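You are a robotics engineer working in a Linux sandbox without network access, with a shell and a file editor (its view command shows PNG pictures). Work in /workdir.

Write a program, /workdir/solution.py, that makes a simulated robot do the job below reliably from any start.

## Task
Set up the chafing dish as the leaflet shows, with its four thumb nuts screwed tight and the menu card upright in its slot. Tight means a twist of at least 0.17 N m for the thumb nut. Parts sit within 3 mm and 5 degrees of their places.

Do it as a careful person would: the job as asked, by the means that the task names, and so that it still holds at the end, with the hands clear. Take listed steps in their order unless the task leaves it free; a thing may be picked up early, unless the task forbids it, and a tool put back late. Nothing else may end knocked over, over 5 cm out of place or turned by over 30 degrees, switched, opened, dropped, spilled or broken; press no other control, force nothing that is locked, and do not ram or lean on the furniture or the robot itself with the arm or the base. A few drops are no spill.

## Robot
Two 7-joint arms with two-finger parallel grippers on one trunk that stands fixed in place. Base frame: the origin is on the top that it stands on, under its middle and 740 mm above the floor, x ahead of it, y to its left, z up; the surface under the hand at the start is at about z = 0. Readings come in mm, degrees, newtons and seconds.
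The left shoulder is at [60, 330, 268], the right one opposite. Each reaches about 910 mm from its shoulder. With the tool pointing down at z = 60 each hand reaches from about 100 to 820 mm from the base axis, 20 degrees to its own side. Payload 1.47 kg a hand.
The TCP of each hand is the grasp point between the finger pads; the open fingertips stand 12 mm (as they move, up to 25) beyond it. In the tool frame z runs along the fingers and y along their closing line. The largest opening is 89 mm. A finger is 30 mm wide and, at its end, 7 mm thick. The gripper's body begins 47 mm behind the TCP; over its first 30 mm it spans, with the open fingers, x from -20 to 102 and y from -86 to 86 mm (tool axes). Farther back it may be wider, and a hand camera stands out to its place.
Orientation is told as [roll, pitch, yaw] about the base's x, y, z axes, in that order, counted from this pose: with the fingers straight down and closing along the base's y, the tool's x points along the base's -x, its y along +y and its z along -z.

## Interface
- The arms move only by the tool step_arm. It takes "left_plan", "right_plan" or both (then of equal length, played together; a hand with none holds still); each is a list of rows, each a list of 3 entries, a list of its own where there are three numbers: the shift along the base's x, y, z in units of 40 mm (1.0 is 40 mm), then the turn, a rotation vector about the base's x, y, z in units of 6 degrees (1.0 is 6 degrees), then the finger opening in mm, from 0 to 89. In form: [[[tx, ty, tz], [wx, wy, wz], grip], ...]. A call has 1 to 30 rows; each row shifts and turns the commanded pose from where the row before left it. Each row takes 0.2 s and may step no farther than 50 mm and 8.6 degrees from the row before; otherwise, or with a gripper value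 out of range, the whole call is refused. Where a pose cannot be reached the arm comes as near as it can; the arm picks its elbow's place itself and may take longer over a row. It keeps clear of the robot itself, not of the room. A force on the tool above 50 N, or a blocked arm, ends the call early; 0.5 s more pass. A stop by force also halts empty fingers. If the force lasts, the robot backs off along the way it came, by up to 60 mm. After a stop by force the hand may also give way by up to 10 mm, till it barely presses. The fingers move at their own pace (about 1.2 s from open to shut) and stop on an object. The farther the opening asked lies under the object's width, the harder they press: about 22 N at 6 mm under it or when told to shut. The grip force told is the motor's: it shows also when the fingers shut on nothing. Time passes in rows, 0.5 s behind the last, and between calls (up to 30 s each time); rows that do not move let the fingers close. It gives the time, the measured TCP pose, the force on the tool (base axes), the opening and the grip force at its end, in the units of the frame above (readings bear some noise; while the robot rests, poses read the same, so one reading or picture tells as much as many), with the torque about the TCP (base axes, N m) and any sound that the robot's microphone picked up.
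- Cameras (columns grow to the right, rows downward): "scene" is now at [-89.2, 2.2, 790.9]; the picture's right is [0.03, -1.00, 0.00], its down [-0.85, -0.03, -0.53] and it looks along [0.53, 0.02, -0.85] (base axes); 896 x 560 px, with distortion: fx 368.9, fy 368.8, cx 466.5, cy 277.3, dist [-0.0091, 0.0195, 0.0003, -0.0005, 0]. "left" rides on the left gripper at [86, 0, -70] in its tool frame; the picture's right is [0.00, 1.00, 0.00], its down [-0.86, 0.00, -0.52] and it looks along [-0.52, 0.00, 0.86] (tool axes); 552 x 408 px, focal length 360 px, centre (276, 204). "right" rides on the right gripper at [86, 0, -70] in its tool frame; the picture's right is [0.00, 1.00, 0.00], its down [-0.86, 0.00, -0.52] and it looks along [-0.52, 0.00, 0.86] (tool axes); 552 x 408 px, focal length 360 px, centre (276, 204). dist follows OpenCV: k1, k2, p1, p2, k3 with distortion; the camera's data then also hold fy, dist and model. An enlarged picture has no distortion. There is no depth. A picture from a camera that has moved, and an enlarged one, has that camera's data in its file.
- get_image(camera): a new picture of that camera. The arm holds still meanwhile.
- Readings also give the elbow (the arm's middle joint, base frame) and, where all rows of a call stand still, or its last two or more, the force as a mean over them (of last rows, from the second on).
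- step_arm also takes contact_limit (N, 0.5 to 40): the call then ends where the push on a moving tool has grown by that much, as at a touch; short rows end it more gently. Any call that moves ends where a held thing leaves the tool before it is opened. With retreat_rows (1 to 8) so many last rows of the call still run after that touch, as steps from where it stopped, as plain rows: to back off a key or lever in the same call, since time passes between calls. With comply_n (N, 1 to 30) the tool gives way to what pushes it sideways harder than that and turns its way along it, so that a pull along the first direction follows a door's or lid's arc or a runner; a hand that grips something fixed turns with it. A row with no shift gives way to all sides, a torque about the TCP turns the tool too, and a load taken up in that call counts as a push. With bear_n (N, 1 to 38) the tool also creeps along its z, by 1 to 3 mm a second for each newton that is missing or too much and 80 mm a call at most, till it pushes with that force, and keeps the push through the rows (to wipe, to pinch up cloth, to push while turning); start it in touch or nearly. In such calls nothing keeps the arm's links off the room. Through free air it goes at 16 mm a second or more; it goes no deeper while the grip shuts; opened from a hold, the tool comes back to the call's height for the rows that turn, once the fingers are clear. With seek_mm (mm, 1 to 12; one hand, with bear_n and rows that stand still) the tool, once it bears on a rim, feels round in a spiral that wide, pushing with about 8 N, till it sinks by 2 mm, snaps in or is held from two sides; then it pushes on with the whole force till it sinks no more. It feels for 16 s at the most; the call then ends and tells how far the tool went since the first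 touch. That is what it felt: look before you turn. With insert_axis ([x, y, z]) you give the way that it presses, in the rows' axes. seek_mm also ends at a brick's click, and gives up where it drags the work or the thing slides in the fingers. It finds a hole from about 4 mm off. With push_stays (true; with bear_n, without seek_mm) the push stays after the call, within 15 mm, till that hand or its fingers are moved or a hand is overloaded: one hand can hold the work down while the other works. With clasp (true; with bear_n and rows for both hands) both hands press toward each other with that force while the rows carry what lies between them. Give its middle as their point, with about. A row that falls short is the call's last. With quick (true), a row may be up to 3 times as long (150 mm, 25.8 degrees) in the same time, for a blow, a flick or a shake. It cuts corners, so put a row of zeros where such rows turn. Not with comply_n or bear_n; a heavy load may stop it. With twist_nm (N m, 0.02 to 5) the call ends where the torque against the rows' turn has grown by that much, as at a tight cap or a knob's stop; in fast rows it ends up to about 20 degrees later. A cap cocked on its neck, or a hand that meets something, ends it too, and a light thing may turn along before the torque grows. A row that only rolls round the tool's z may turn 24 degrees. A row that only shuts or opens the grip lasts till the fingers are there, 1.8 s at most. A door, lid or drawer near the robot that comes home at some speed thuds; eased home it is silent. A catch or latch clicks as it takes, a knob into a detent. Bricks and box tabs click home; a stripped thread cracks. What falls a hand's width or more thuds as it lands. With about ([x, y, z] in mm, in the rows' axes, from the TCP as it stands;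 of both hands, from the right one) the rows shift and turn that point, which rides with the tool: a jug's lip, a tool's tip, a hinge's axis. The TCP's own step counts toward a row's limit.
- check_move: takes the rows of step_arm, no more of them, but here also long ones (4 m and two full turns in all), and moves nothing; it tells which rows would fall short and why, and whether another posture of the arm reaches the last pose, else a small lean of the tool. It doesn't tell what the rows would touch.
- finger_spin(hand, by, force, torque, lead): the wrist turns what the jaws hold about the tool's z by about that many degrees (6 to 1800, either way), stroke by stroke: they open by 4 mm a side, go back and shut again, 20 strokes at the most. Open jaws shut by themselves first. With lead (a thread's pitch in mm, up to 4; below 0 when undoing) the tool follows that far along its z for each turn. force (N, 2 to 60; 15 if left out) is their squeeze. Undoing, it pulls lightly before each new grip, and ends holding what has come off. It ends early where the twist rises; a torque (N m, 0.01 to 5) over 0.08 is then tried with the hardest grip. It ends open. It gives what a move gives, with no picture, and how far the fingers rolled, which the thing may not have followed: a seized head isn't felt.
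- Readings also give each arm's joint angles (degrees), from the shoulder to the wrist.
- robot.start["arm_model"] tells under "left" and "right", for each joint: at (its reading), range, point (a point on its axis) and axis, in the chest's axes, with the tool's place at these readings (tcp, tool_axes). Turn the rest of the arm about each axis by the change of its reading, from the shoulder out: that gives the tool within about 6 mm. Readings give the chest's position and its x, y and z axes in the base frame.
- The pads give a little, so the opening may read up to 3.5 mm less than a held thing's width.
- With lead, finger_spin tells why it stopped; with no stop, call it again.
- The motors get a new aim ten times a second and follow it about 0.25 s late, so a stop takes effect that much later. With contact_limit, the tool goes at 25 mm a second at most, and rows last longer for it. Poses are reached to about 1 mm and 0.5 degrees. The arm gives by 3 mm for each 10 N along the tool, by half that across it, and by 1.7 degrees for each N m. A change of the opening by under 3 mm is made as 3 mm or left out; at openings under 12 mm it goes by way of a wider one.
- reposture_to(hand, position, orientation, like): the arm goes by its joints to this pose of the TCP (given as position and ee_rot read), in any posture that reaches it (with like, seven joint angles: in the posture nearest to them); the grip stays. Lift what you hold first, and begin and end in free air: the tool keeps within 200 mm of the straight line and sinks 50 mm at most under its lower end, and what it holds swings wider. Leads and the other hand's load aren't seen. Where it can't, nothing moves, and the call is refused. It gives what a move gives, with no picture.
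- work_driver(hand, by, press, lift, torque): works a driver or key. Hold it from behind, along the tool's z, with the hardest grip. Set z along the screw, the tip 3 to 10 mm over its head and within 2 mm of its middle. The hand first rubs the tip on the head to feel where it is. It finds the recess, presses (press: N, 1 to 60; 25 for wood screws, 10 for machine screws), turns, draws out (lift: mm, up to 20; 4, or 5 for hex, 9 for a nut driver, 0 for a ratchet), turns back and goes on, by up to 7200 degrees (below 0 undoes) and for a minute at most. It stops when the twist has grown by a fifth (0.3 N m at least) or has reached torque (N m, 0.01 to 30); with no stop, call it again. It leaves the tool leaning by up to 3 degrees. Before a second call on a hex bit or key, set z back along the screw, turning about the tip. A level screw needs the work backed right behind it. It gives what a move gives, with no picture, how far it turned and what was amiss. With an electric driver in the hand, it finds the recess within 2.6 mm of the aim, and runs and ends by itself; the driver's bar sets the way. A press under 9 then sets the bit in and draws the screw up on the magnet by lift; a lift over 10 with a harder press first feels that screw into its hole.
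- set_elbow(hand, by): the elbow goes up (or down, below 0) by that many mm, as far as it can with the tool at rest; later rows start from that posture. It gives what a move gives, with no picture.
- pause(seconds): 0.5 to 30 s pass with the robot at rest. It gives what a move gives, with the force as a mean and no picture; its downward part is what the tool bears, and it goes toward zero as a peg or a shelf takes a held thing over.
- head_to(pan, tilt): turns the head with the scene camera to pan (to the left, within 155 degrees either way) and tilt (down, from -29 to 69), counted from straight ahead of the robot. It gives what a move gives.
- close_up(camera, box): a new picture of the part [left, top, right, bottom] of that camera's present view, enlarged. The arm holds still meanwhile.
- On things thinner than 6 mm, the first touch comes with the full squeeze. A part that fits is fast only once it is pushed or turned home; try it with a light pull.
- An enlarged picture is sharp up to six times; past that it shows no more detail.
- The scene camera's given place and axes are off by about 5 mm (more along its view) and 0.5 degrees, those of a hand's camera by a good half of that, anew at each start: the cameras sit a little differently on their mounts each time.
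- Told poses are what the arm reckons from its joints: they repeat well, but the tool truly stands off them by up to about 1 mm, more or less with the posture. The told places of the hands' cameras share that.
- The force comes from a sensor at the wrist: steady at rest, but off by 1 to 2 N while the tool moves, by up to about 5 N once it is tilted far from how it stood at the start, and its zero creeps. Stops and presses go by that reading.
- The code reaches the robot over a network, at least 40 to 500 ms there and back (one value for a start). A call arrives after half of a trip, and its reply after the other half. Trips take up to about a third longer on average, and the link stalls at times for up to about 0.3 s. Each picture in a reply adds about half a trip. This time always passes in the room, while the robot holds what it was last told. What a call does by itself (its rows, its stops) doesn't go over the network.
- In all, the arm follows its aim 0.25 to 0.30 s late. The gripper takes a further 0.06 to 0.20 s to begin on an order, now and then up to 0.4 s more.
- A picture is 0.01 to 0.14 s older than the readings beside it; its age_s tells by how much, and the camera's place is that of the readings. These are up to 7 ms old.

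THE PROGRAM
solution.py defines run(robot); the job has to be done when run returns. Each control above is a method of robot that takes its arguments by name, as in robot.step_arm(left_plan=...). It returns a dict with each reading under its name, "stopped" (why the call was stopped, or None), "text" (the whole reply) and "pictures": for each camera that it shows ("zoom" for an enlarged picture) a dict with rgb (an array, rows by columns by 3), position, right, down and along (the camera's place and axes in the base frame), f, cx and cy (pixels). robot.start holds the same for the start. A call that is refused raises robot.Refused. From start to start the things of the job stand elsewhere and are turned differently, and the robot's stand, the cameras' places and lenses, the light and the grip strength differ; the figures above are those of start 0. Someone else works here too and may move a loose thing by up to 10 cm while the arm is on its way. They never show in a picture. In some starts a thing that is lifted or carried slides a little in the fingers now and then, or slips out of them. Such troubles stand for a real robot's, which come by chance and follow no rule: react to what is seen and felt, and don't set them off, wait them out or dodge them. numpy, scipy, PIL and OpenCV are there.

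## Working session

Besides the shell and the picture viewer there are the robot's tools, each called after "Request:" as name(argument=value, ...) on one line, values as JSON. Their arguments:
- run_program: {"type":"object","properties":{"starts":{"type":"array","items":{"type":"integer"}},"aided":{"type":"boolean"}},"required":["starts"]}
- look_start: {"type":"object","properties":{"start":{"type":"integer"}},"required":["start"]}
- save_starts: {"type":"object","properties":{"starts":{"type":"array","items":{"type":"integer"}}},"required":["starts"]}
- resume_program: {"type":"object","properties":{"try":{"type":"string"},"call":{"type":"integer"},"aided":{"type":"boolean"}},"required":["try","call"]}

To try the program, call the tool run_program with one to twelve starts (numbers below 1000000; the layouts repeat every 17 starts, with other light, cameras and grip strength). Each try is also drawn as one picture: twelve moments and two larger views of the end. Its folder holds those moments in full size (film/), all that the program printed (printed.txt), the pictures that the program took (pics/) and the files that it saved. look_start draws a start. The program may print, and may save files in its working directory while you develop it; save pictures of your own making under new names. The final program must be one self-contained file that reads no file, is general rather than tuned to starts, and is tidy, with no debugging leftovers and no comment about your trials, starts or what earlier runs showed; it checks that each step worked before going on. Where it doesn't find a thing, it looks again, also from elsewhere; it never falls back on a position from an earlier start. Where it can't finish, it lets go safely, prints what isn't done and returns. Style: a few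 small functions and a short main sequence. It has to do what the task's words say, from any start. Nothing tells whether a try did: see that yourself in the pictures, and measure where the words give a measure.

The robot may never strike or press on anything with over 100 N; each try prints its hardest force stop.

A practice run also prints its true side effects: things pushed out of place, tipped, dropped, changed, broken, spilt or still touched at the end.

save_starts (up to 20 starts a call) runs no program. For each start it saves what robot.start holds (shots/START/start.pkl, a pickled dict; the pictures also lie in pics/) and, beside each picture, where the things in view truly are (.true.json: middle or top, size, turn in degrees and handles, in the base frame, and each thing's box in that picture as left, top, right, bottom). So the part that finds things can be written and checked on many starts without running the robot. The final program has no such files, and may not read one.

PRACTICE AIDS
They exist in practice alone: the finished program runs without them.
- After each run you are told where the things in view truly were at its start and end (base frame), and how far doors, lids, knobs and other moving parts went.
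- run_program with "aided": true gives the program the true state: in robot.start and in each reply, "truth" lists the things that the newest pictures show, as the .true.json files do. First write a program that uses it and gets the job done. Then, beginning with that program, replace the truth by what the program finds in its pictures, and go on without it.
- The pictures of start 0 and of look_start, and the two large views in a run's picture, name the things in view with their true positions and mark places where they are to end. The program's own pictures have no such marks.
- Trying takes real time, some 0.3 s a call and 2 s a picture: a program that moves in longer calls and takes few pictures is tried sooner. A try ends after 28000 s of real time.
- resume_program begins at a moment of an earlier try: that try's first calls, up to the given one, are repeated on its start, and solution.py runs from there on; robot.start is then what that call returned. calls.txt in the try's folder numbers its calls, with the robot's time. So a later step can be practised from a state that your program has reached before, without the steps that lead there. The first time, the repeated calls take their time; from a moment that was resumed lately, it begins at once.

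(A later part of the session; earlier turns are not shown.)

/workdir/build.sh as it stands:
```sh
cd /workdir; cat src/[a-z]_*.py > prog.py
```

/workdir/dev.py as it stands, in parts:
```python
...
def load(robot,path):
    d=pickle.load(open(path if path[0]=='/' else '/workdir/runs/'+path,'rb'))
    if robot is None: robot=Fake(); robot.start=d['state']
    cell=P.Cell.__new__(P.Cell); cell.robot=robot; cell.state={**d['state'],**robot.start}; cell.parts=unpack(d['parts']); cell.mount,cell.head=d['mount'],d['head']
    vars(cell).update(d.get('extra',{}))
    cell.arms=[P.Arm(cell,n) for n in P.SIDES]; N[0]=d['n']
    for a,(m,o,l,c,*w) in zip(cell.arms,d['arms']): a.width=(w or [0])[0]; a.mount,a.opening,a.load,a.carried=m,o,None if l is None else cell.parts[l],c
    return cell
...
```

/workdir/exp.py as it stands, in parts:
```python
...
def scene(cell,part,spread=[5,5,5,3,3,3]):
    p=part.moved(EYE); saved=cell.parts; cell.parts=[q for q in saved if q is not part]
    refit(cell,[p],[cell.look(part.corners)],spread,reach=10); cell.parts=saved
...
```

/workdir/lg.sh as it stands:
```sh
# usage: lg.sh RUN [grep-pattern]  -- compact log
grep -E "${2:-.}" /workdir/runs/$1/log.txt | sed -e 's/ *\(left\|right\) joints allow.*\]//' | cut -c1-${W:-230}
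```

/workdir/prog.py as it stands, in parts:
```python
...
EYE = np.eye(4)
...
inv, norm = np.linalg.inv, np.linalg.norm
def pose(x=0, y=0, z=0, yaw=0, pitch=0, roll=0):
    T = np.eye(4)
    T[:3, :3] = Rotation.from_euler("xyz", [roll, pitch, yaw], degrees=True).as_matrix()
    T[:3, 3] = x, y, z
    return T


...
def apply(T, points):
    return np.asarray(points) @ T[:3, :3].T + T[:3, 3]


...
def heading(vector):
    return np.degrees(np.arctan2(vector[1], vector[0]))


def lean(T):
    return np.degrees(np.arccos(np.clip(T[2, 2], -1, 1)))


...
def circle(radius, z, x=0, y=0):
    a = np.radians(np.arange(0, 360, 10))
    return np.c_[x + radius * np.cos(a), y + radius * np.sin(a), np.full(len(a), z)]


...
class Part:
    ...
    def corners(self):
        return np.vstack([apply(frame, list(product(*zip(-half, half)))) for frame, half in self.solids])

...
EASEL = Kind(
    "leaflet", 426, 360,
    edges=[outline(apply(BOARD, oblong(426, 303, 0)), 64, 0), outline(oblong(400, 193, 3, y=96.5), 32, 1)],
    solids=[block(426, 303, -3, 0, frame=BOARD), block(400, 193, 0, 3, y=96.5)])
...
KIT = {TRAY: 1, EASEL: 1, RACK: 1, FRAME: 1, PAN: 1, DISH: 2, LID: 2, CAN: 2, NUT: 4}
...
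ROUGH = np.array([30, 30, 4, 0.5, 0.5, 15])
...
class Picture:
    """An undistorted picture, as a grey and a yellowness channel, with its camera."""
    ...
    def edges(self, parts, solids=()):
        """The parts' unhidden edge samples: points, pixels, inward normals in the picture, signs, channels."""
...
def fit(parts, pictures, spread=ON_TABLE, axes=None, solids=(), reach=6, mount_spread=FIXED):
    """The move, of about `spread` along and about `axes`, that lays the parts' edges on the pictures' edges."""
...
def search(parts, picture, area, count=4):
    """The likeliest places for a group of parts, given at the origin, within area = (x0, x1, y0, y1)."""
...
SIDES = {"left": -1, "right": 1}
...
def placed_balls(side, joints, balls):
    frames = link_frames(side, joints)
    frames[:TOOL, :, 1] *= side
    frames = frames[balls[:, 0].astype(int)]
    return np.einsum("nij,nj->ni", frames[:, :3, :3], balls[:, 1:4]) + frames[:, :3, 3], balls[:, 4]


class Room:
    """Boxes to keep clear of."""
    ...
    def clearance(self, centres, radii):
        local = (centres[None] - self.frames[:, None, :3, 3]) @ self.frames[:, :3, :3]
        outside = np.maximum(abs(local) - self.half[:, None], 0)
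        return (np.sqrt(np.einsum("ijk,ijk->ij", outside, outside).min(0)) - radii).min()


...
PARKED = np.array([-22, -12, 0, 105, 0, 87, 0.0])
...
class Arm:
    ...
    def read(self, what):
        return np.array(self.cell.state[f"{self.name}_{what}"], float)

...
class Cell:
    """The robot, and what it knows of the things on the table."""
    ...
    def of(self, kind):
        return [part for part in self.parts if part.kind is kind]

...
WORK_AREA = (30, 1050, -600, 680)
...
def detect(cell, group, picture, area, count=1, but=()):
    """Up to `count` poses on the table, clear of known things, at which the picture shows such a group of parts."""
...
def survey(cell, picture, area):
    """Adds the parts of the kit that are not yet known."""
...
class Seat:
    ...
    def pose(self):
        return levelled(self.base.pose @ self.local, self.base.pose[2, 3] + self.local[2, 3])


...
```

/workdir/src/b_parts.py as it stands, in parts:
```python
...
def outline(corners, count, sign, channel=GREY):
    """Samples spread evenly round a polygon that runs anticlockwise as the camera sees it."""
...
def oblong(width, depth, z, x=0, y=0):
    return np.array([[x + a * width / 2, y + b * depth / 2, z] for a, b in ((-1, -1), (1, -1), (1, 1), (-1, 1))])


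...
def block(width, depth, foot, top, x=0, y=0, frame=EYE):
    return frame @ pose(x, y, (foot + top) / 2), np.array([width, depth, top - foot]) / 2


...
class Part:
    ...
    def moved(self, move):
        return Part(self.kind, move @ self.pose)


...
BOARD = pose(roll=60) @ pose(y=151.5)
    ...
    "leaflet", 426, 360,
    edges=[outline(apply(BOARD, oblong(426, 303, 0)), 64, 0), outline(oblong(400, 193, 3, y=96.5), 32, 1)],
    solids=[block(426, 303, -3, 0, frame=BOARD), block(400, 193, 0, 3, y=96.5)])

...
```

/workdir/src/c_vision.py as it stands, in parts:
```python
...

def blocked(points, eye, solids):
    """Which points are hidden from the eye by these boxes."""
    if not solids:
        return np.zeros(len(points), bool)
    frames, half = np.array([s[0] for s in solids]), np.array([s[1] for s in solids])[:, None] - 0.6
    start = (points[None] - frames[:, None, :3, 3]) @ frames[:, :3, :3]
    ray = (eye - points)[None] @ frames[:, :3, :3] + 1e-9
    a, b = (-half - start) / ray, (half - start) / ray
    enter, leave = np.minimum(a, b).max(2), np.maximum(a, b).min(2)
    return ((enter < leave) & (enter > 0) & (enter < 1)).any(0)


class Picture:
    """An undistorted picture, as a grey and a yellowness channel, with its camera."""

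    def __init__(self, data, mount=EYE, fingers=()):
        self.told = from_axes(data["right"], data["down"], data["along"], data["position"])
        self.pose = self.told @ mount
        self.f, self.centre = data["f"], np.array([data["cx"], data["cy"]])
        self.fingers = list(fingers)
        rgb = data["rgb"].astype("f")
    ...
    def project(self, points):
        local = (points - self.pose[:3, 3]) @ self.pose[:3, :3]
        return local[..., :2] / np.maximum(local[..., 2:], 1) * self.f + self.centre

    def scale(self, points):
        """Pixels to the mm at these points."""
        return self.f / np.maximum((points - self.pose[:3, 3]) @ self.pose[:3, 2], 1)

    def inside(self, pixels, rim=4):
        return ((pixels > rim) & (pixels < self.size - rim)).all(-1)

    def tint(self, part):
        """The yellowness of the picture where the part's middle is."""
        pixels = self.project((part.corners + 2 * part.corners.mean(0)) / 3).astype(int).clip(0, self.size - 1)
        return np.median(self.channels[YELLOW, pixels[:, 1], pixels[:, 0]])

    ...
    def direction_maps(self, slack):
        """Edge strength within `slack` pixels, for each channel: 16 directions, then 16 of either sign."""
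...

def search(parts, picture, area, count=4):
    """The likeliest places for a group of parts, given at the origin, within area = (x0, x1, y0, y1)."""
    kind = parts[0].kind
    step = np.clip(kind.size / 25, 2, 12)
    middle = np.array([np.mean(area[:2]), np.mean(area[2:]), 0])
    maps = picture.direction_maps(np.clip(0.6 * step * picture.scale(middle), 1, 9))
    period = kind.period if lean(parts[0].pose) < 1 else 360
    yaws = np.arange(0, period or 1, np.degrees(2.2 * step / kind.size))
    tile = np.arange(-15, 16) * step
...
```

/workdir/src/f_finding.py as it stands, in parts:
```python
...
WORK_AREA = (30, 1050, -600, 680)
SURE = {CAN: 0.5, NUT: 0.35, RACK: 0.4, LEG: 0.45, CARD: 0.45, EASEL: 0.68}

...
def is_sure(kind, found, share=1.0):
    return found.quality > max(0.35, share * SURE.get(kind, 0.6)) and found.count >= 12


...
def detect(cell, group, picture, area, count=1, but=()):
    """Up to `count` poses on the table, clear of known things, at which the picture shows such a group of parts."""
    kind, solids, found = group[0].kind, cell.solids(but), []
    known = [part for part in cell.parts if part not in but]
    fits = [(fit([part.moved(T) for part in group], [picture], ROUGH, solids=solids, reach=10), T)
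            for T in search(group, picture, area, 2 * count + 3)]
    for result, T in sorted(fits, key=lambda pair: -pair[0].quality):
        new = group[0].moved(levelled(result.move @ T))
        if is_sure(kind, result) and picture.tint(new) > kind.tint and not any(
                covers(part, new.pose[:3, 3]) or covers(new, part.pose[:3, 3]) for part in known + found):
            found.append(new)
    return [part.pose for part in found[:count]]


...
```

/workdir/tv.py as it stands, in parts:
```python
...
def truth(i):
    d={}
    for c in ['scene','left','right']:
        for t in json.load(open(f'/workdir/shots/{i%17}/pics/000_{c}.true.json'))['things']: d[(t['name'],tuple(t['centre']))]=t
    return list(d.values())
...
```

View /workdir/start0/pics/000_scene.png

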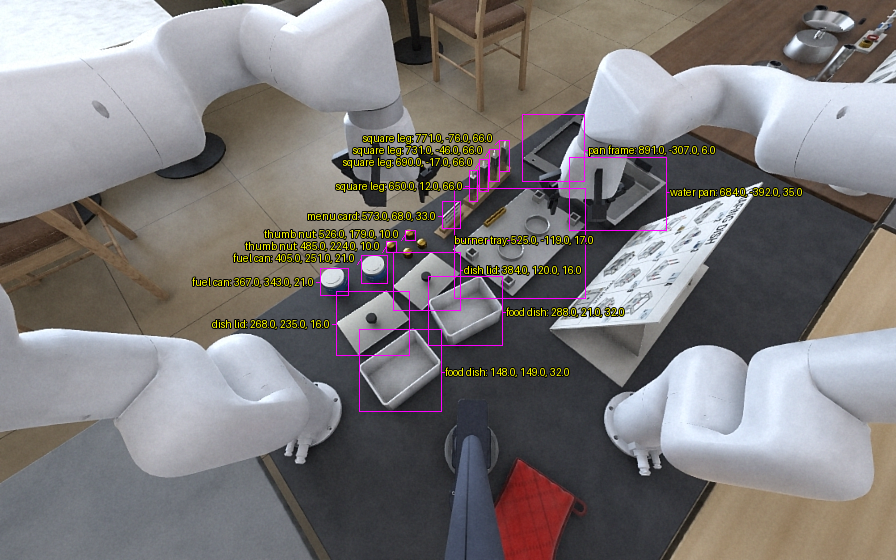

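```bash
cd /workdir; ls runs/019_start4/o runs/019_start6/o; W=200 sh lg.sh 019_start4 'detect|fit' | head -50; echo; W=200 sh lg.sh 019_start6 'detect leaf'; tail -15 runs/019_start3/log.txt | cut -c1-200; cat tv.py; cat exp.py aid.py
```

```text
runs/019_start4/o:
0009.jpg
0011.jpg
0013.jpg
0015.jpg
0017.jpg
0021.jpg
0023.jpg
0025.jpg
0027.jpg
0029.jpg
0031.jpg

runs/019_start6/o:
0009.jpg
0011.jpg
0013.jpg
0015.jpg
0017.jpg
0022.jpg
0024.jpg
0026.jpg
0028.jpg
0030.jpg
   detect burner tray [  30 1050 -600  680] ['(545.8 -89.8 0.0|0.0 0.0 138.9)'] 19.1s
   detect leaflet [  30 1050 -600  680] ['(231.8 528.5 0.0|0.0 0.0 -38.0)'] 19.6s
   detect rack [  30 1050 -600  680] ['(751.3 -69.7 0.0|0.0 0.0 -46.4)'] 39.1s
   detect pan frame [  30 1050 -600  680] ['(750.0 -446.8 0.0|0.0 0.0 140.9)'] 10.4s
   detect water pan [  30 1050 -600  680] [] 13.1s
   detect food dish [  30 1050 -600  680] ['(283.0 27.5 0.0|0.0 0.0 35.1)', '(114.6 121.0 0.0|0.0 0.0 83.4)'] 27.3s
   detect dish lid [  30 1050 -600  680] ['(246.8 253.2 0.0|0.0 0.0 49.2)', '(386.0 118.4 0.0|0.0 0.0 49.2)'] 15.7s
   detect fuel can [  30 1050 -600  680] ['(337.1 372.0 0.0|0.0 0.0 -0.0)', '(424.0 258.4 0.0|0.0 0.0 -0.0)'] 2.6s
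   detect thumb nut [  30 1050 -600  680] ['(489.4 223.8 0.0|0.0 0.0 -0.0)', '(547.4 205.1 0.0|0.0 0.0 0.0)', '(442.9 176.2 0.0|0.0 0.0 0.0)', '(504.9 162.8 0.0|0.0 0.0 0.0)'] 1.4s
   fit burner tray 1 OK q0.85 n122 (548.0 -90.5 -4.0|-0.1 -0.2 139.2) d [ 2.18 -0.71 -4.  ] [0.2  0.06 0.29]  0.0s
   fit burner tray 1 OK q0.68 n63 (547.1 -91.8 -2.8|0.2 0.2 139.4) d [-0.95 -1.25 -2.78] [-0.31 -0.03  0.12]  0.0s
   fit burner tray 1 OK q0.86 n130 (547.6 -97.1 -3.9|0.1 -0.0 139.2) d [ 0.51 -5.37 -3.88] [-0.03  0.05 -0.13]  0.0s
   fit burner tray 1 OK q0.91 n63 (552.2 -97.4 -1.9|-0.2 -0.1 139.3) d [ 4.63 -0.31 -1.9 ] [ 0.19 -0.06  0.11]  0.0s
   fit burner tray 1 OK q0.87 n374 (549.6 -93.9 -0.0|-0.0 -0.0 139.2) d [-2.56  3.52 -0.01] [ 0.    0.   -0.12]  0.1s mount (-2.4 -0.7 -4.2|0.1 -0.1 -0.0)
   fit burner tray 1 OK q0.82 n115 (549.8 -95.2 6.8|-0.2 -0.1 139.6) d [ 0.17 -1.31  6.85] [ 0.2  -0.01  0.36]  0.0s
   fit burner tray 1 OK q0.75 n56 (552.1 -94.4 7.0|-0.1 -0.1 139.4) d [2.28 0.86 7.  ] [ 0.11  0.04 -0.15]  0.0s
   fit burner tray 1 OK q0.88 n125 (552.4 -92.6 6.7|-0.0 -0.2 139.5) d [0.29 1.77 6.73] [0.13 0.12 0.09]  0.1s
   fit burner tray 1 OK q0.82 n59 (548.8 -90.9 6.9|0.0 0.1 139.5) d [-3.61  1.65  6.88] [-0.06 -0.05 -0.03]  0.0s
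   fit burner tray 1 OK q0.84 n372 (550.2 -93.0 0.0|-0.0 -0.0 139.3) d [ 1.39 -2.09  0.01] [ 0.    0.   -0.19]  0.1s mount (0.9 0.2 7.3|0.0 -0.0 0.2)
   fit leaflet 1 FAIL q0.46 n19 (233.3 525.7 -0.0|0.0 -0.0 -38.0) d [ 1.49 -2.79 -0.  ] [-0.   -0.   -0.02]  0.0s
   fit rack 6 OK q0.65 n383 (755.0 -71.5 -0.0|-0.0 0.0 -46.1) d [ 3.69 -1.81 -0.  ] [0.   0.   0.33]  0.1s
   fit pan frame 1 FAIL q0.42 n200 (747.3 -442.6 0.0|-0.0 0.0 141.3) d [-2.69  4.2   0.  ] [-0.   -0.    0.44]  0.0s
   fit food dish 1 OK q0.95 n112 (285.7 23.1 -0.0|0.0 0.0 35.6) d [ 2.64 -4.41 -0.  ] [-0.    0.    0.47]  0.0s
   fit food dish 1 OK q0.86 n81 (117.3 115.7 -0.0|0.0 0.0 83.8) d [ 2.67 -5.29 -0.  ] [-0.    0.    0.38]  0.0s
   fit dish lid 1 OK q0.87 n68 (248.6 247.9 0.0|-0.0 -0.0 49.5) d [ 1.89 -5.27  0.  ] [ 0.  -0.   0.3]  0.0s
   fit dish lid 1 OK q0.82 n74 (387.7 113.8 -0.0|0.0 -0.0 49.6) d [ 1.63 -4.58 -0.  ] [ 0.  -0.   0.4]  0.0s
   fit fuel can 1 OK q0.88 n72 (336.5 366.2 -0.0|-0.0 0.0 -0.0) d [-0.52 -5.82 -0.  ] [0. 0. 0.]  0.0s
   fit fuel can 1 OK q0.88 n74 (424.1 253.9 -0.0|0.0 0.0 -0.0) d [ 0.16 -4.55 -0.  ] [0. 0. 0.]  0.0s
   fit thumb nut 1 OK q0.86 n32 (489.8 219.5 -0.0|0.0 -0.0 -0.0) d [ 0.31 -4.25 -0.  ] [0. 0. 0.]  0.0s
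   fit thumb nut 1 OK q0.83 n32 (547.8 201.0 -0.0|0.0 -0.0 0.0) d [ 0.46 -4.11 -0.  ] [0. 0. 0.]  0.0s
   fit thumb nut 1 OK q0.46 n32 (444.1 171.9 0.0|-0.0 -0.0 0.0) d [ 1.15 -4.24  0.  ] [0. 0. 0.]  0.0s
   fit thumb nut 1 OK q0.46 n32 (506.1 159.1 0.0|-0.0 -0.0 0.0) d [ 1.21 -3.69  0.  ] [0. 0. 0.]  0.0s
   detect water pan [  30 1050 -600  680] [] 3.4s
   detect pan frame [ 620.  880. -577. -317.] [] 0.5s

   detect leaflet [  30 1050 -600  680] [] 9.8s
   detect leaflet [  30 1050 -600  680] [] 4.3s
    cell=Cell(robot); get_ready(cell); save(cell,'ready')
                      ~~~~~~~~~^^^^^^
  File "/workdir/prog.py", line 860, in get_ready
    arm.park()
    ~~~~~~~~^^
  File "/workdir/prog.py", line 643, in park
    self.travel(PARKED)
    ~~~~~~~~~~~^^^^^^^^
  File "/workdir/prog.py", line 633, in travel
    for joints in self.route(goal):
                  ~~~~~~~~~~^^^^^^
  File "/workdir/prog.py", line 630, in route
    raise Trouble(f"the {self.name} arm has no free path")
prog.Trouble: the right arm has no free path

import sys,time,pickle,json
from prog import *
def draw(im,pic,kind,T,col=(0,0,255),solids=(),s=1):
    for u,v in pic.edges(kind,T,solids)[1]*s:
        if abs(u)<5000 and abs(v)<5000: cv2.circle(im,(int(u),int(v)),1,col,-1)
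def truth(i):
    d={}
    for c in ['scene','left','right']:
        for t in json.load(open(f'/workdir/shots/{i%17}/pics/000_{c}.true.json'))['things']: d[(t['name'],tuple(t['centre']))]=t
    return list(d.values())
if __name__=='__main__':
  ims=[]
  for i in map(int,sys.argv[1:]):
    d=pickle.load(open(f'runs/008_start{i}/scene.pkl','rb'))[3]; pic=Picture(d); im=d['rgb'][:,:,::-1].copy(); tr=truth(i)
    for kind,n in {**KIT,EASEL:1}.items():
        t=time.time(); c=search(kind,pic,(50,1000,-550,650),count=n+3); t=time.time()-t
        F=[fit(kind,T,[pic],np.array([30,30,4,.5,.5,15]),reach=10) for T in c]; out=[]
        for f in F:
            ctr=apply(f.pose,[0,-11,0] if kind is TRAY else [0,0,0]); e=min([norm(ctr[:2]-a['centre'][:2]) for a in tr if a['name']==kind.name] or [-1])
            out.append(f'{f.quality:.2f}/{e:.0f}')
        for f in sorted(F,key=lambda f:-f.quality)[:n]: draw(im,pic,kind,f.pose)
        print(i,kind.name,f'{t:.1f}s',*out)
    ims.append(im)
  cv2.imwrite('v/a.png',np.vstack([np.hstack(ims[k:k+2]) for k in range(0,len(ims),2)]))
import dev; from dev import log,fmt,save,load,guard
from prog import *
dev.SAVE[0]='all'
def scene(cell,part,spread=[5,5,5,3,3,3]):
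    p=part.moved(EYE); saved=cell.parts; cell.parts=[q for q in saved if q is not part]
    refit(cell,[p],[cell.look(part.corners)],spread,reach=10); cell.parts=saved
def fetch(cell,seat,**k):
    for _ in range(4):
        if not cell.of(seat.kind,False): look_for(cell,seat.kind,seat.pose[:3,3])
        plan=plan_move(cell,cell.of(seat.kind,False),seat.pose,**k)
        for arm in cell.arms:
            if arm is not plan.arm: arm.park()
        try:
            pick(plan); return plan.arm
        except Trouble as e:
            log('== TROUBLE',e)
            if plan.arm.load and plan.arm.read('finger_gap')>plan.hold.width-3.5: raise
            withdraw(plan.arm); plan.arm.park(); cell.parts.remove(plan.part); look_for(cell,seat.kind,plan.part.pose[:3,3])
def spin(arm):
    for i in range(4):
        r=arm.order('finger_spin',hand=arm.name,by=1800,force=15,torque=0.25,lead=1)
        if r['stopped'] or 'twist' in r['text']: break
def simple(cell,seat,**k):
    arm=fetch(cell,seat,**k); part=arm.load; turn=carry(arm,seat.pose)
    if seat.kind is FRAME: scene(cell,part); save(cell,'frameover')
    aim(arm,seat,turn,seat.depth+18); aim(arm,seat,turn,seat.depth+5)
    if seat.kind is FRAME: scene(cell,part)
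    over=lower(arm,seat.pose[2,3]); log('== over',over)
    if seat.kind is NUT: spin(arm)
    elif over>2.5:
        arm.stay(10,bear_n=8,seek_mm=3,insert_axis=[0,0,-1]); log('== over',lower(arm,seat.pose[2,3]))
    withdraw(arm); part.seated=True; part.pose=seat.pose@pose(yaw=turn)
    refit(cell,[part],[arm.look(part.corners)],[3,3,3,1,1,3]); log('== RESULT',fmt(inv(seat.pose)@part.pose))
    part.pose=levelled(part.pose,seat.pose[2,3])
"""experiments with the true state"""
from exp import *
def truth_parts(cell,box=None):
    r=cell.call('close_up',camera='scene',box=box or [200,100,800,475])
    return r['truth']
def true_part(t):
    k=dev.KINDS[t['name'].replace('square ','')]
    T=pose(t['centre'][0],t['centre'][1],t['foot_top_z'][0],t['yaw'])
    if k is TRAY: T=T@pose(y=11)
    return Part(k,T)
def quick_ready(robot):
    cell=Cell(robot)
    for arm in cell.arms: arm.slide(shifted(arm.tool, z=430 - arm.tool[2, 3]), pace=35)
    for arm in cell.arms: arm.park()
    cell.call("head_to", pan=0, tilt=52)
    cell.head = cell.call("get_image", camera="scene")["pictures"]["scene"]
    cell.parts=[true_part(t) for t in truth_parts(cell) if t['name'].replace('square ','') in dev.KINDS and t['name']!='leaflet']
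    return cell
def seen(arm,name):
    r=arm.order('close_up',camera=arm.name,box=[0,0,552,408])
    return next((t for t in r['truth'] if t['name']==name),None)
def true_grab(cell,part,name,holds=None,g=0,arms=None,tilts=TILTS):
    if holds: part.kind.holds=holds
    ts=[true_part(t) for t in truth_parts(cell) if t['name'].endswith(name)]
    if ts: part.pose=min(ts,key=lambda p:distance(p.pose,part.pose)).pose
    plan=plan_move(cell,[part],part.pose,tilts); arm=plan.arm; w=plan.hold.width
    arm.travel(plan.joints); arm.stay(gap=w+16)
    for h in (60,60,0):
        r=arm.order('close_up',camera=arm.name,box=[0,0,552,408])
        new=min([true_part(t) for t in r['truth'] if t['name'].endswith(name)],key=lambda p:distance(p.pose,part.pose)).pose
        d=heading((inv(part.pose)@new)[:3,0]); per=part.kind.period
        part.pose=new@pose(yaw=-d if not per else -per*round(d/per))
        arm.slide(shifted(part.pose@plan.grasp,z=h),**({} if h else dict(contact_limit=6)))
    arm.stay(gap=g); return arm,arm.tool[2,3],w
def drop_off(arm,z0,w,held=True):
    if held: arm.slide(shifted(arm.tool,z=z0+1-arm.tool[2,3]),pace=10)
    arm.stay(gap=w+16); arm.slide(shifted(arm.tool,z=200-arm.tool[2,3]),pace=30); arm.park()
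```

View /workdir/runs/019_start4/o/0009.jpg

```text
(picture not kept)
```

View /workdir/runs/019_start6/o/0009.jpg

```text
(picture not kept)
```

```bash
cd /workdir; ls runs | tr '\n' ' ' | cut -c1-2500; echo; ls runs/019_start4/pics | head; cat runs/019_start4/pics/*zoom*.json | head -c 700; echo; python -c "
import pickle
d=pickle.load(open('runs/008_start4/scene.pkl','rb')); print(type(d),len(d),[ (x['rgb'].shape,round(x['f'])) for x in d])
from tv import truth
for t in truth(4): 
  if t['name'] in('leaflet',) or 'rack' in t['name'] or 'mitt' in t['name']: print(t)
print(set(t['name'] for i in range(17) for t in truth(i)))"
```

```text
002_start1 003_start0 004_start0 005_start14 005_start15 005_start19 005_start2 005_start31 005_start32 006_start0 007_start0 008_start0 008_start1 008_start14 008_start15 008_start2 008_start3 008_start5 008_start9 009_start0 009_start5 010_start0 010_start5 011_start0 012_start0 013_start0 013_start3 013_start5 013_start9 014_start1 014_start13 014_start22 014_start5 015_start1 015_start13 015_start22 015_start5 016_start13 016_start30 016_start39 016_start5 017_start13 017_start30 017_start39 017_start5 018_start1 019_start0 019_start10 019_start3 019_start4 019_start6 019_start7 019_start8 019_start9 

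000_left.json
000_left.png
000_right.json
000_right.png
000_scene.json
000_scene.png
004_scene.json
004_scene.png
010_zoom.json
010_zoom.png
{"position": [-82.7, 0.0, 798.8], "right": [0.0001, -1.0, 0.0], "down": [-0.7875, -0.0001, -0.6164], "along": [0.6164, 0.0001, -0.7875], "f": 688.4, "cx": 447.3, "cy": 212.8, "age_s": 0.038}{"position": [510.8, -155.2, 331.1], "right": [-0.868, 0.4966, 0.001], "down": [0.4797, 0.838, 0.2601], "along": [0.1283, 0.2262, -0.9656], "f": 360.2, "cx": 276.0, "cy": 204.0, "age_s": 0.03}{"position": [487.0, -75.7, 206.1], "right": [-1.0, 0.002, 0.003], "down": [0.0028, 0.9654, 0.2609], "along": [-0.0024, 0.2609, -0.9654], "f": 360.2, "cx": 276.0, "cy": 204.0, "age_s": 0.017}{"position": [640.8, -83.9, 331.0], "right": [0.0046, -1.0, -0.0011], "down": [-0.9649, -0.0047, 0.2625], "along": [-0.2625, -0Traceback (most recent call last):
  File "<string>", line 3, in <module>
    d=pickle.load(open('runs/008_start4/scene.pkl','rb')); print(type(d),len(d),[ (x['rgb'].shape,round(x['f'])) for x in d])
                  ~~~~^^^^^^^^^^^^^^^^^^^^^^^^^^^^^^^^^^
FileNotFoundError: [Errno 2] No such file or directory: 'runs/008_start4/scene.pkl'
```

```bash
cd /workdir; cat > sv.py <<'E'
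"""offline survey test: sv.py RUNDIR..."""
import sys,json,glob,time,pickle,re
from prog import *
import prog as P
from tv import truth
np.set_printoptions(precision=2,suppress=True,linewidth=200)
class R:
    Refused=Exception
    start={'pictures':{'scene':None},**{f'{h}_joint angles':PARKED for h in SIDES}}
def pic_of(run):
    f=sorted(glob.glob(f'runs/{run}/pics/*_zoom.json'))[0]; d=json.load(open(f)); d['rgb']=cv2.imread(f[:-4]+'png')[:,:,::-1]
    cell=Cell(R()); return cell,Picture(d,EYE,[s for a in cell.arms for s in a.solids]),d
def draw(im,pic,parts,col,solids=()):
    for u,v in pic.edges(parts,solids)[1]:
        if abs(u)<5000 and abs(v)<5000: cv2.circle(im,(int((u-.5)*16),int((v-.5)*16)),14,col,-1,cv2.LINE_AA,4)
def test(run):
    cell,pic,d=pic_of(run); t=time.process_time(); survey(cell,pic,WORK_AREA); t=time.process_time()-t
    tr=truth(int(run.split('start')[1].split('_')[0])); out=[]
    for k,n in KIT.items():
        if len(cell.of(k))!=n: out.append(f'MISSING {k.name}')
    for p in cell.parts:
        c=(p.corners.min(0)+p.corners.max(0))/2
        e=min([norm(c[:2]-a['centre'][:2]) for a in tr if a['name'].endswith(p.kind.name)] or [-1])
        if e>(25 if p.kind is not EASEL else 60): out.append(f'OFF {p.kind.name} {e:.0f}')
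    im=d['rgb'][:,:,::-1].copy(); draw(im,pic,cell.parts,(0,255,0)); cv2.imwrite(f'v/{run}.jpg',im)
    return f'{run} {t:.0f}s {out}'
if __name__=='__main__':
    from multiprocessing import Pool
    for r in Pool(2).imap(test,sys.argv[1:]): print(r,flush=True)
E
python -c "
from tv import truth
for i in (0,4,6,1):
 for t in truth(i): 
  if t['name'] in('leaflet',) or 'rack' in t['name'] or 'mitt' in t['name']: print(i,{k:v for k,v in t.items() if k!='box'})
print(set(t['name'] for i in range(17) for t in truth(i)))"
python - <<'E'
from sv import *
ims=[]
for run in ['019_start0','019_start6','019_start7','019_start9']:
    cell,pic,d=pic_of(run)
    out=[]
    for T in search([Part(EASEL,EYE)],pic,WORK_AREA,5):
        f=fit([Part(EASEL,T)],[pic],ROUGH,reach=10); out.append((f.quality,f.count,f.move@T))
    print(run,[(round(q,2),n,T[:3,3].round(),round(heading(T[:3,0]))) for q,n,T in out])
    im=d['rgb'][:,:,::-1].copy(); draw(im,pic,[Part(EASEL,out[0][2])],(0,0,255)); ims.append(im[150:,450:])
cv2.imwrite('v/a.png',np.vstack([np.hstack(ims[:2]),np.hstack(ims[2:])]))
E
```

```text
{'thumb nut', 'pan frame', 'water pan', 'burner tray', 'fuel can', 'square leg', 'dish lid', 'menu card', 'food dish'}
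019_start0 [(np.float64(0.85), 67, array([ 426., -321.,   -0.]), 138), (np.float64(0.24), 34, array([ 104., -311.,    0.]), -144), (np.float64(0.36), 55, array([ 625., -102.,    0.]), 130), (np.float64(0.35), 66, array([ 314., -133.,   -1.]), -134), (np.float64(0.46), 20, array([235., 516.,   0.]), -36)]
019_start6 [(np.float64(0.49), 68, array([ 376., -284.,   -1.]), 128), (np.float64(0.49), 52, array([642.,  70.,  -0.]), 135), (np.float64(0.71), 18, array([231., 516.,  -0.]), -37), (np.float64(0.3), 50, array([686., -15.,   0.]), 137), (np.float64(0.44), 54, array([638., -97.,  -4.]), 125)]
019_start7 [(np.float64(0.72), 68, array([ 400., -295.,    6.]), 134), (np.float64(0.23), 81, array([ 382., -108.,   -1.]), -37), (np.float64(0.2), 51, array([685., -26.,   1.]), 131), (np.float64(0.53), 69, array([531.,  63.,  -0.]), 136), (np.float64(0.41), 20, array([238., 528.,   0.]), -37)]
019_start9 [(np.float64(0.78), 70, array([ 450., -320.,    2.]), 140), (np.float64(0.32), 54, array([581., -13.,  -2.]), 129), (np.float64(0.28), 31, array([ 133., -335.,   -1.]), -140), (np.float64(0.37), 53, array([586., 127.,   3.]), 135), (np.float64(0.41), 20, array([242., 529.,  -0.]), -37)]
```

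View /workdir/v/a.png

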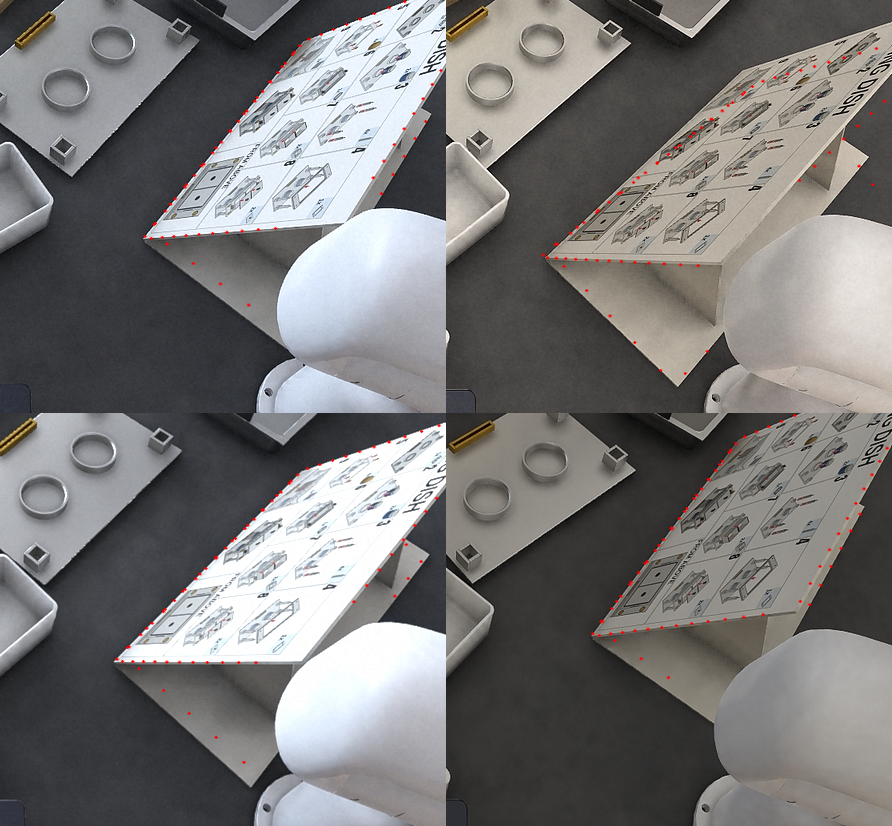

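```bash
cd /workdir; python - <<'E'
import re
s=open('src/b_parts.py').read()
s=s.replace("""edges=[outline(apply(BOARD, oblong(426, 303, 0)), 64, 0), outline(oblong(400, 193, 3, y=96.5), 32, 1)],
    solids=[block(426, 303, -3, 0, frame=BOARD), block(400, 193, 0, 3, y=96.5)])""","""edges=[outline(apply(BOARD, oblong(426, 303, 0)), 72, 1), outline(oblong(426, 193, 3, y=96.5), 48, 1)],
    solids=[block(426, 303, -3, 0, frame=BOARD), block(426, 193, 0, 3, y=96.5)])""")
open('src/b_parts.py','w').write(s)
E
sh build.sh; python - <<'E'
from sv import *
import cProfile,pstats
cell,pic,d=pic_of('019_start4')
pr=cProfile.Profile(); pr.enable(); survey(cell,pic,WORK_AREA); pr.disable()
st=pstats.Stats(pr); st.sort_stats('tottime').print_stats(8)
E
```

```text
         3239466 function calls in 39.989 seconds

   Ordered by: internal time
   List reduced from 210 to 8 due to restriction <8>

   ncalls  tottime  percall  cumtime  percall filename:lineno(function)
    37972    9.986    0.000    9.986    0.000 /workdir/prog.py:279(project)
   139391    8.260    0.000    8.260    0.000 {method 'reduce' of 'numpy.ufunc' objects}
        9    8.116    0.902   38.504    4.278 /workdir/prog.py:400(search)
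    26790    3.727    0.000   12.255    0.000 /workdir/prog.py:253(blocked)
   153486    0.694    0.000    0.694    0.000 {built-in method numpy.array}
     8600    0.675    0.000   15.671    0.002 /workdir/prog.py:295(edges)
     9106    0.539    0.000    0.733    0.000 /workdir/prog.py:27(pose)
```

```bash
cd /workdir; python - <<'E'
s=open('src/c_vision.py').read()
old=s[s.index('def blocked'):s.index('class Picture')]
new='''def blocked(points, eye, solids):
    """Which points are hidden from the eye by these boxes."""
    if not solids:
        return np.zeros(len(points), bool)
    frames, half = np.array([s[0] for s in solids]), np.array([s[1] for s in solids])[..., None] - 0.6
    back = frames[:, :3, :3].transpose(0, 2, 1)
    start, ray = back @ (points.T - frames[:, :3, 3:]), back @ (eye - points).T + 1e-9
    a, b = (-half - start) / ray, (half - start) / ray
    enter, leave = np.minimum(a, b).max(1), np.maximum(a, b).min(1)
    return ((enter < leave) & (enter > 0) & (enter < 1)).any(0)


'''
s=s.replace(old,new)
old=s[s.index('def search'):]
new='''def likeness(picture, maps, parts, shifts):
    """How well the picture's edges suit the parts, for each of the shifts."""
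    points, _, normals, signs, channels = [a[::1 + len(a) // 80] for a in picture.edges(parts)]
    way = np.round(np.arctan2(normals[:, 1], normals[:, 0]) * 8 / np.pi + 8 * (signs < 0)).astype(int) % 16
    seen, moves = apply(inv(picture.pose), points).astype("f"), (shifts @ picture.pose[:3, :3]).astype("f")
    x, y, z = seen.T[:, None] + moves.T[..., None]
    u, v = [(a / z.clip(1) * picture.f + int(centre)).clip(0, int(size) - 1).astype(int)
            for a, centre, size in zip((x, y), picture.centre, picture.size)]
    return maps[32 * channels + 16 * (signs == 0) + way, v, u].sum(1) / (len(points) + 3)


def search(parts, picture, area, count=4):
    """The likeliest places for a group of parts, given at the origin, within area = (x0, x1, y0, y1)."""
    kind = parts[0].kind
    step = np.clip(kind.size / 25, 2, 12)
    middle = np.array([np.mean(area[:2]), np.mean(area[2:]), 0])
    maps = picture.direction_maps(np.clip(0.6 * step * picture.scale(middle), 1, 9))
    period = kind.period if lean(parts[0].pose) < 1 else 360
    tile = np.arange(-15, 16) * step
    shifts = np.array(list(product(tile, tile, [0])))
    found, best = [], []
    for x, y in product(*[np.arange(low + tile[-1], high + tile[-1], 31 * step) for low, high in (area[:2], area[2:])]):
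        if picture.inside(picture.project(apply(pose(x, y), tile[-1] * oblong(2, 2, 0))), -60).any():
            for yaw in np.arange(0, period or 1, np.degrees(2 * step / kind.size)):
                score = likeness(picture, maps, [part.moved(pose(x, y, 0, yaw)) for part in parts], shifts)
                found += [(score[i], x + shifts[i, 0], y + shifts[i, 1], yaw) for i in np.argsort(score)[:-40:-3]]
    for _, x, y, yaw in sorted(found, reverse=True)[:3000]:
        if len(best) < count and all(np.hypot(x - a, y - b) > 0.12 * kind.size + 10 or 5 < abs(yaw - c) < period - 5
                                     for a, b, c in best):
            best.append((x, y, yaw))
    return [pose(x, y, 0, yaw) for x, y, yaw in best]


'''
s=s.replace(old,new)
open('src/c_vision.py','w').write(s)
E
sh build.sh; export OMP_NUM_THREADS=1 OPENBLAS_NUM_THREADS=1; python sv.py 019_start{0,3,4,6,7,8,9,10} 013_start5 
```

```text
019_start0 18s ['OFF thumb nut 47', 'OFF thumb nut 59']
019_start3 18s ['OFF thumb nut 91', 'OFF thumb nut 57']
019_start4 17s ['OFF thumb nut 59', 'OFF thumb nut 53']
019_start6 18s ['MISSING leaflet', 'OFF thumb nut 67', 'OFF thumb nut 74']
019_start7 17s ['OFF thumb nut 51', 'OFF thumb nut 85']
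019_start8 18s ['OFF thumb nut 65', 'OFF thumb nut 83']
019_start9 18s ['OFF thumb nut 53', 'OFF thumb nut 67']
019_start10 17s ['OFF thumb nut 55', 'OFF thumb nut 50']multiprocessing.pool.RemoteTraceback: 
"""
Traceback (most recent call last):
  File "/workdir/sv.py", line 17, in test
    cell,pic,d=pic_of(run); t=time.process_time(); survey(cell,pic,WORK_AREA); t=time.process_time()-t
               ~~~~~~^^^^^
  File "/workdir/sv.py", line 11, in pic_of
    f=sorted(glob.glob(f'runs/{run}/pics/*_zoom.json'))[0]; d=json.load(open(f)); d['rgb']=cv2.imread(f[:-4]+'png')[:,:,::-1]
      ~~~~~~~~~~~~~~~~~~~~~~~~~~~~~~~~~~~~~~~~~~~~~~~~~^^^
IndexError: list index out of range
"""

The above exception was the direct cause of the following exception:

Traceback (most recent call last):
  File "/workdir/sv.py", line 29, in <module>
    for r in Pool(2).imap(test,sys.argv[1:]): print(r,flush=True)
             ~~~~~~~~~~~~^^^^^^^^^^^^^^^^^^^
IndexError: list index out of range
```

```bash
cd /workdir; sed -i "s/if e>(25 if p.kind is not EASEL else 60)/if e>25 and p.kind is not NUT/" sv.py; export OMP_NUM_THREADS=1 OPENBLAS_NUM_THREADS=1; python - <<'E'
from sv import *
ims=[]
for run in ['019_start0','019_start6','019_start7','019_start4']:
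    cell,pic,d=pic_of(run)
    out=[]
    for T in search([Part(EASEL,EYE)],pic,WORK_AREA,5):
        f=fit([Part(EASEL,T)],[pic],ROUGH,reach=10); out.append((f.quality,f.count,f.move@T,T))
    print(run,[(round(float(q),2),n,T[:2,3].round(),round(heading(T[:3,0])),S[:2,3].round(),round(heading(S[:3,0]))) for q,n,T,S in out[:3]])
    im=d['rgb'][:,:,::-1].copy(); draw(im,pic,[Part(EASEL,out[0][2])],(0,0,255));draw(im,pic,[Part(EASEL,out[0][3])],(255,0,0)); ims.append(im[150:,450:])
cv2.imwrite('v/a.png',np.vstack([np.hstack(ims[:2]),np.hstack(ims[2:])]))
E
```

```text
019_start0 [(0.84, 82, array([ 426., -321.]), 138, array([ 426., -324.]), 139), (0.26, 41, array([ 103., -311.]), -144, array([ 102., -324.]), -141), (0.41, 22, array([232., 517.]), -37, array([234., 516.]), -37)]
019_start6 [(0.47, 85, array([ 378., -289.]), 129, array([ 378., -288.]), 129), (0.41, 22, array([228., 517.]), -37, array([222., 516.]), -37), (0.43, 39, array([  51., -294.]), -138, array([  54., -288.]), -141)]
019_start7 [(0.4, 82, array([ 389., -307.]), 129, array([ 390., -312.]), 129), (0.68, 84, array([ 398., -294.]), 134, array([ 402., -300.]), 136), (0.18, 53, array([ 379., -327.]), 124, array([ 378., -336.]), 123)]
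019_start4 [(0.35, 65, array([ 328., -234.]), 124, array([ 330., -240.]), 123), (0.9, 96, array([ 339., -219.]), 128, array([ 342., -216.]), 129), (0.26, 68, array([642.,  68.]), 134, array([654.,  60.]), 132)]
```

View /workdir/v/a.png

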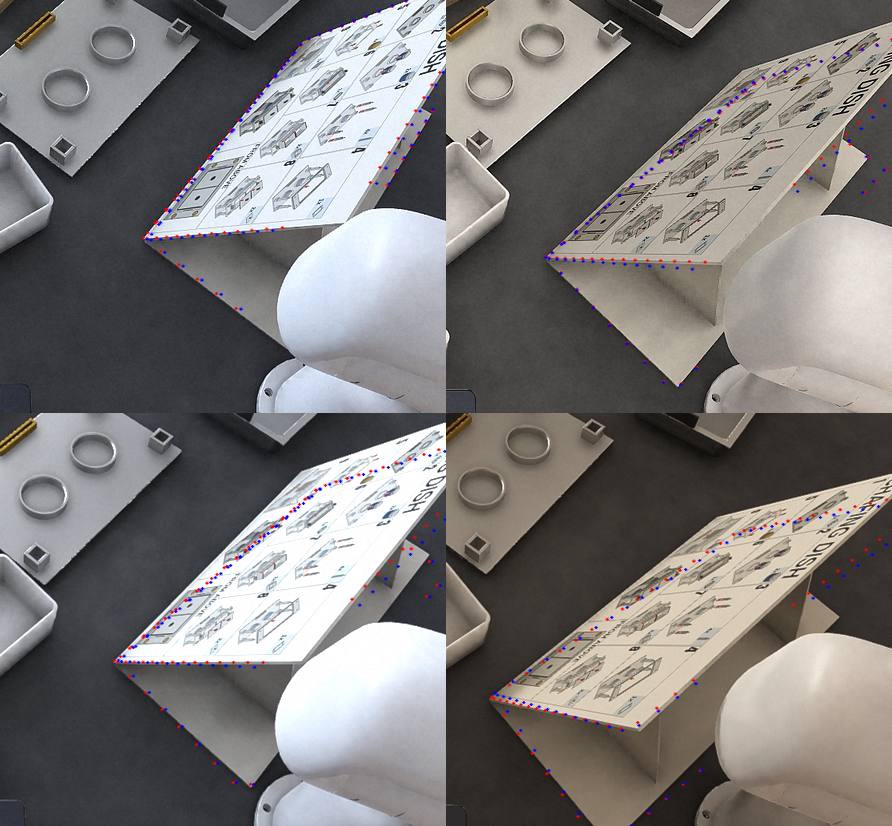

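```bash
cd /workdir; python - <<'E'
s=open('src/c_vision.py').read()
s=s.replace("step = np.clip(kind.size / 25, 2, 12)","step = np.clip(kind.size / 25, 2, 10)")
s=s.replace("np.hypot(x - a, y - b) > 0.12 * kind.size + 10 or 5 < abs(yaw - c) < period - 5","np.hypot(x - a, y - b) > step + 10 or 4 < abs(yaw - c) < period - 4")
s=s.replace("np.argsort(score)[:-40:-3]]","np.argsort(score)[:-40:-1]]")
open('src/c_vision.py','w').write(s)
s=open('src/f_finding.py').read()
s=s.replace("search(group, picture, area, 2 * count + 3)","search(group, picture, area, 6 * count + 10)")
s=s.replace("EASEL: 0.68}","EASEL: 0.55}")
s=s.replace("""        if is_sure(kind, result) and picture.tint(new) > kind.tint and not any(""","""        if is_sure(kind, result) and result.count > 0.1 * kind.size and picture.tint(new) > kind.tint and not any(""")
open('src/f_finding.py','w').write(s)
E
sh build.sh; export OMP_NUM_THREADS=1 OPENBLAS_NUM_THREADS=1; python sv.py 019_start{0,3,4,6,7,8,9,10}; python - <<'E'
from sv import *
ims=[cv2.imread(f'v/019_start{i}.jpg') for i in (3,4,6,7)]
cv2.imwrite('v/a.png',cv2.resize(np.vstack([np.hstack(ims[:2]),np.hstack(ims[2:])]),None,fx=.7,fy=.7,interpolation=cv2.INTER_AREA))
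E
```

```text
019_start0 27s []
019_start3 28s []
019_start4 27s []
019_start6 28s []
019_start7 27s []
019_start8 28s []
019_start9 27s []
019_start10 27s []
```

View /workdir/v/a.png

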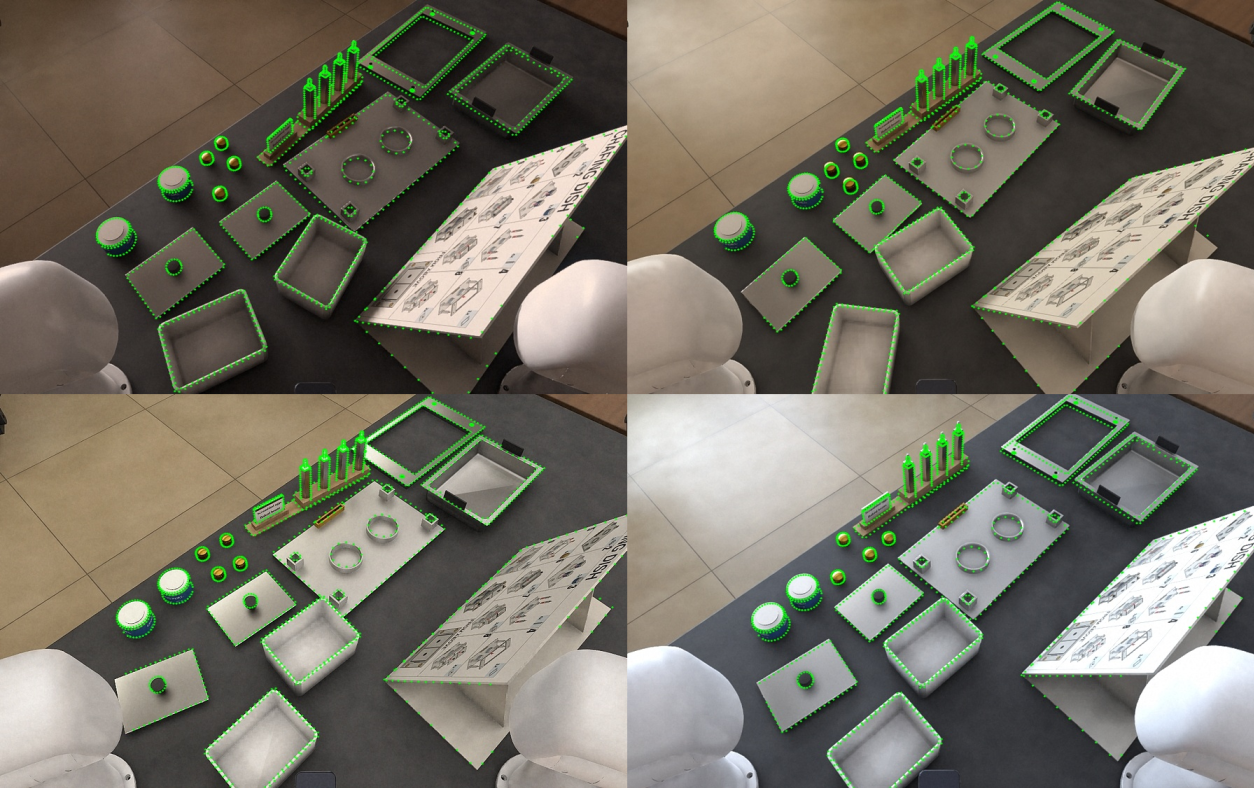

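```bash
cd /workdir; W=170 sh lg.sh 019_start3 'reposture|detect leaf' | tail -8; export OMP_NUM_THREADS=1; python - <<'E'
from sv import *
cell,pic,d=pic_of('019_start3'); 
e=detect(cell,[Part(EASEL,EYE)],pic,WORK_AREA)[0]; print(e[:3,3],heading(e[:3,0]))
room=Room(Part(EASEL,e).solids)
for j1 in (-22,0,20,40,60):
    print(j1,[round(float(room.clearance(*placed_balls(1,np.array([j1,j2,0,105,0,87,0.]),ARM_BALLS)))) for j2 in (-30,-12,0,12,24,36,48)])
E
```

```text
#15 reposture_to hand=left pos=[546, -117, 240] ori=[0, 16, 180] lik=[46, 29, 0, 79, -13, 61, 52] 
#17 reposture_to hand=left pos=[582, -142, 106] ori=[0, -14, -90] lik=[39, 47, 0, 70, 13, 54, 122] 
#19 reposture_to hand=left pos=[634, 218, 275] ori=[7, -4, -126] lik=[9, 18, -1, 88, 7, 71, 61] 
#20 reposture_to hand=left pos=[442, 485, 378] ori=[0, 0, -158] lik=[-22, -12, 0, 105, 0, 87, 0] 
#21 reposture_to hand=right pos=[512, -137, 240] ori=[0, 16, 60] lik=[27, 15, 0, 95, -9, 84, 149] 
#23 reposture_to hand=right pos=[456, -46, 114] ori=[0, 16, 120] lik=[42, 14, 0, 119, -20, 52, 115] 
#25 reposture_to hand=right pos=[547, -121, 240] ori=[0, 16, 180] lik=[25, 1, 0, 118, -9, 46, 31] 
#27 reposture_to hand=right pos=[585, -198, 114] ori=[0, 16, -90] lik=[27, 21, -20, 111, 31, 50, -102] 
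[ 334.56 -216.61    0.  ] 135.87336072772993
-22 [-11, -11, -11, -11, -11, -11, -11]
0 [5, 5, 5, 5, 5, 2, -5]
20 [26, 26, 26, 26, 23, 16, 7]
40 [51, 51, 51, 51, 44, 35, 20]
60 [59, 59, 59, 59, 52, 41, 27]
```

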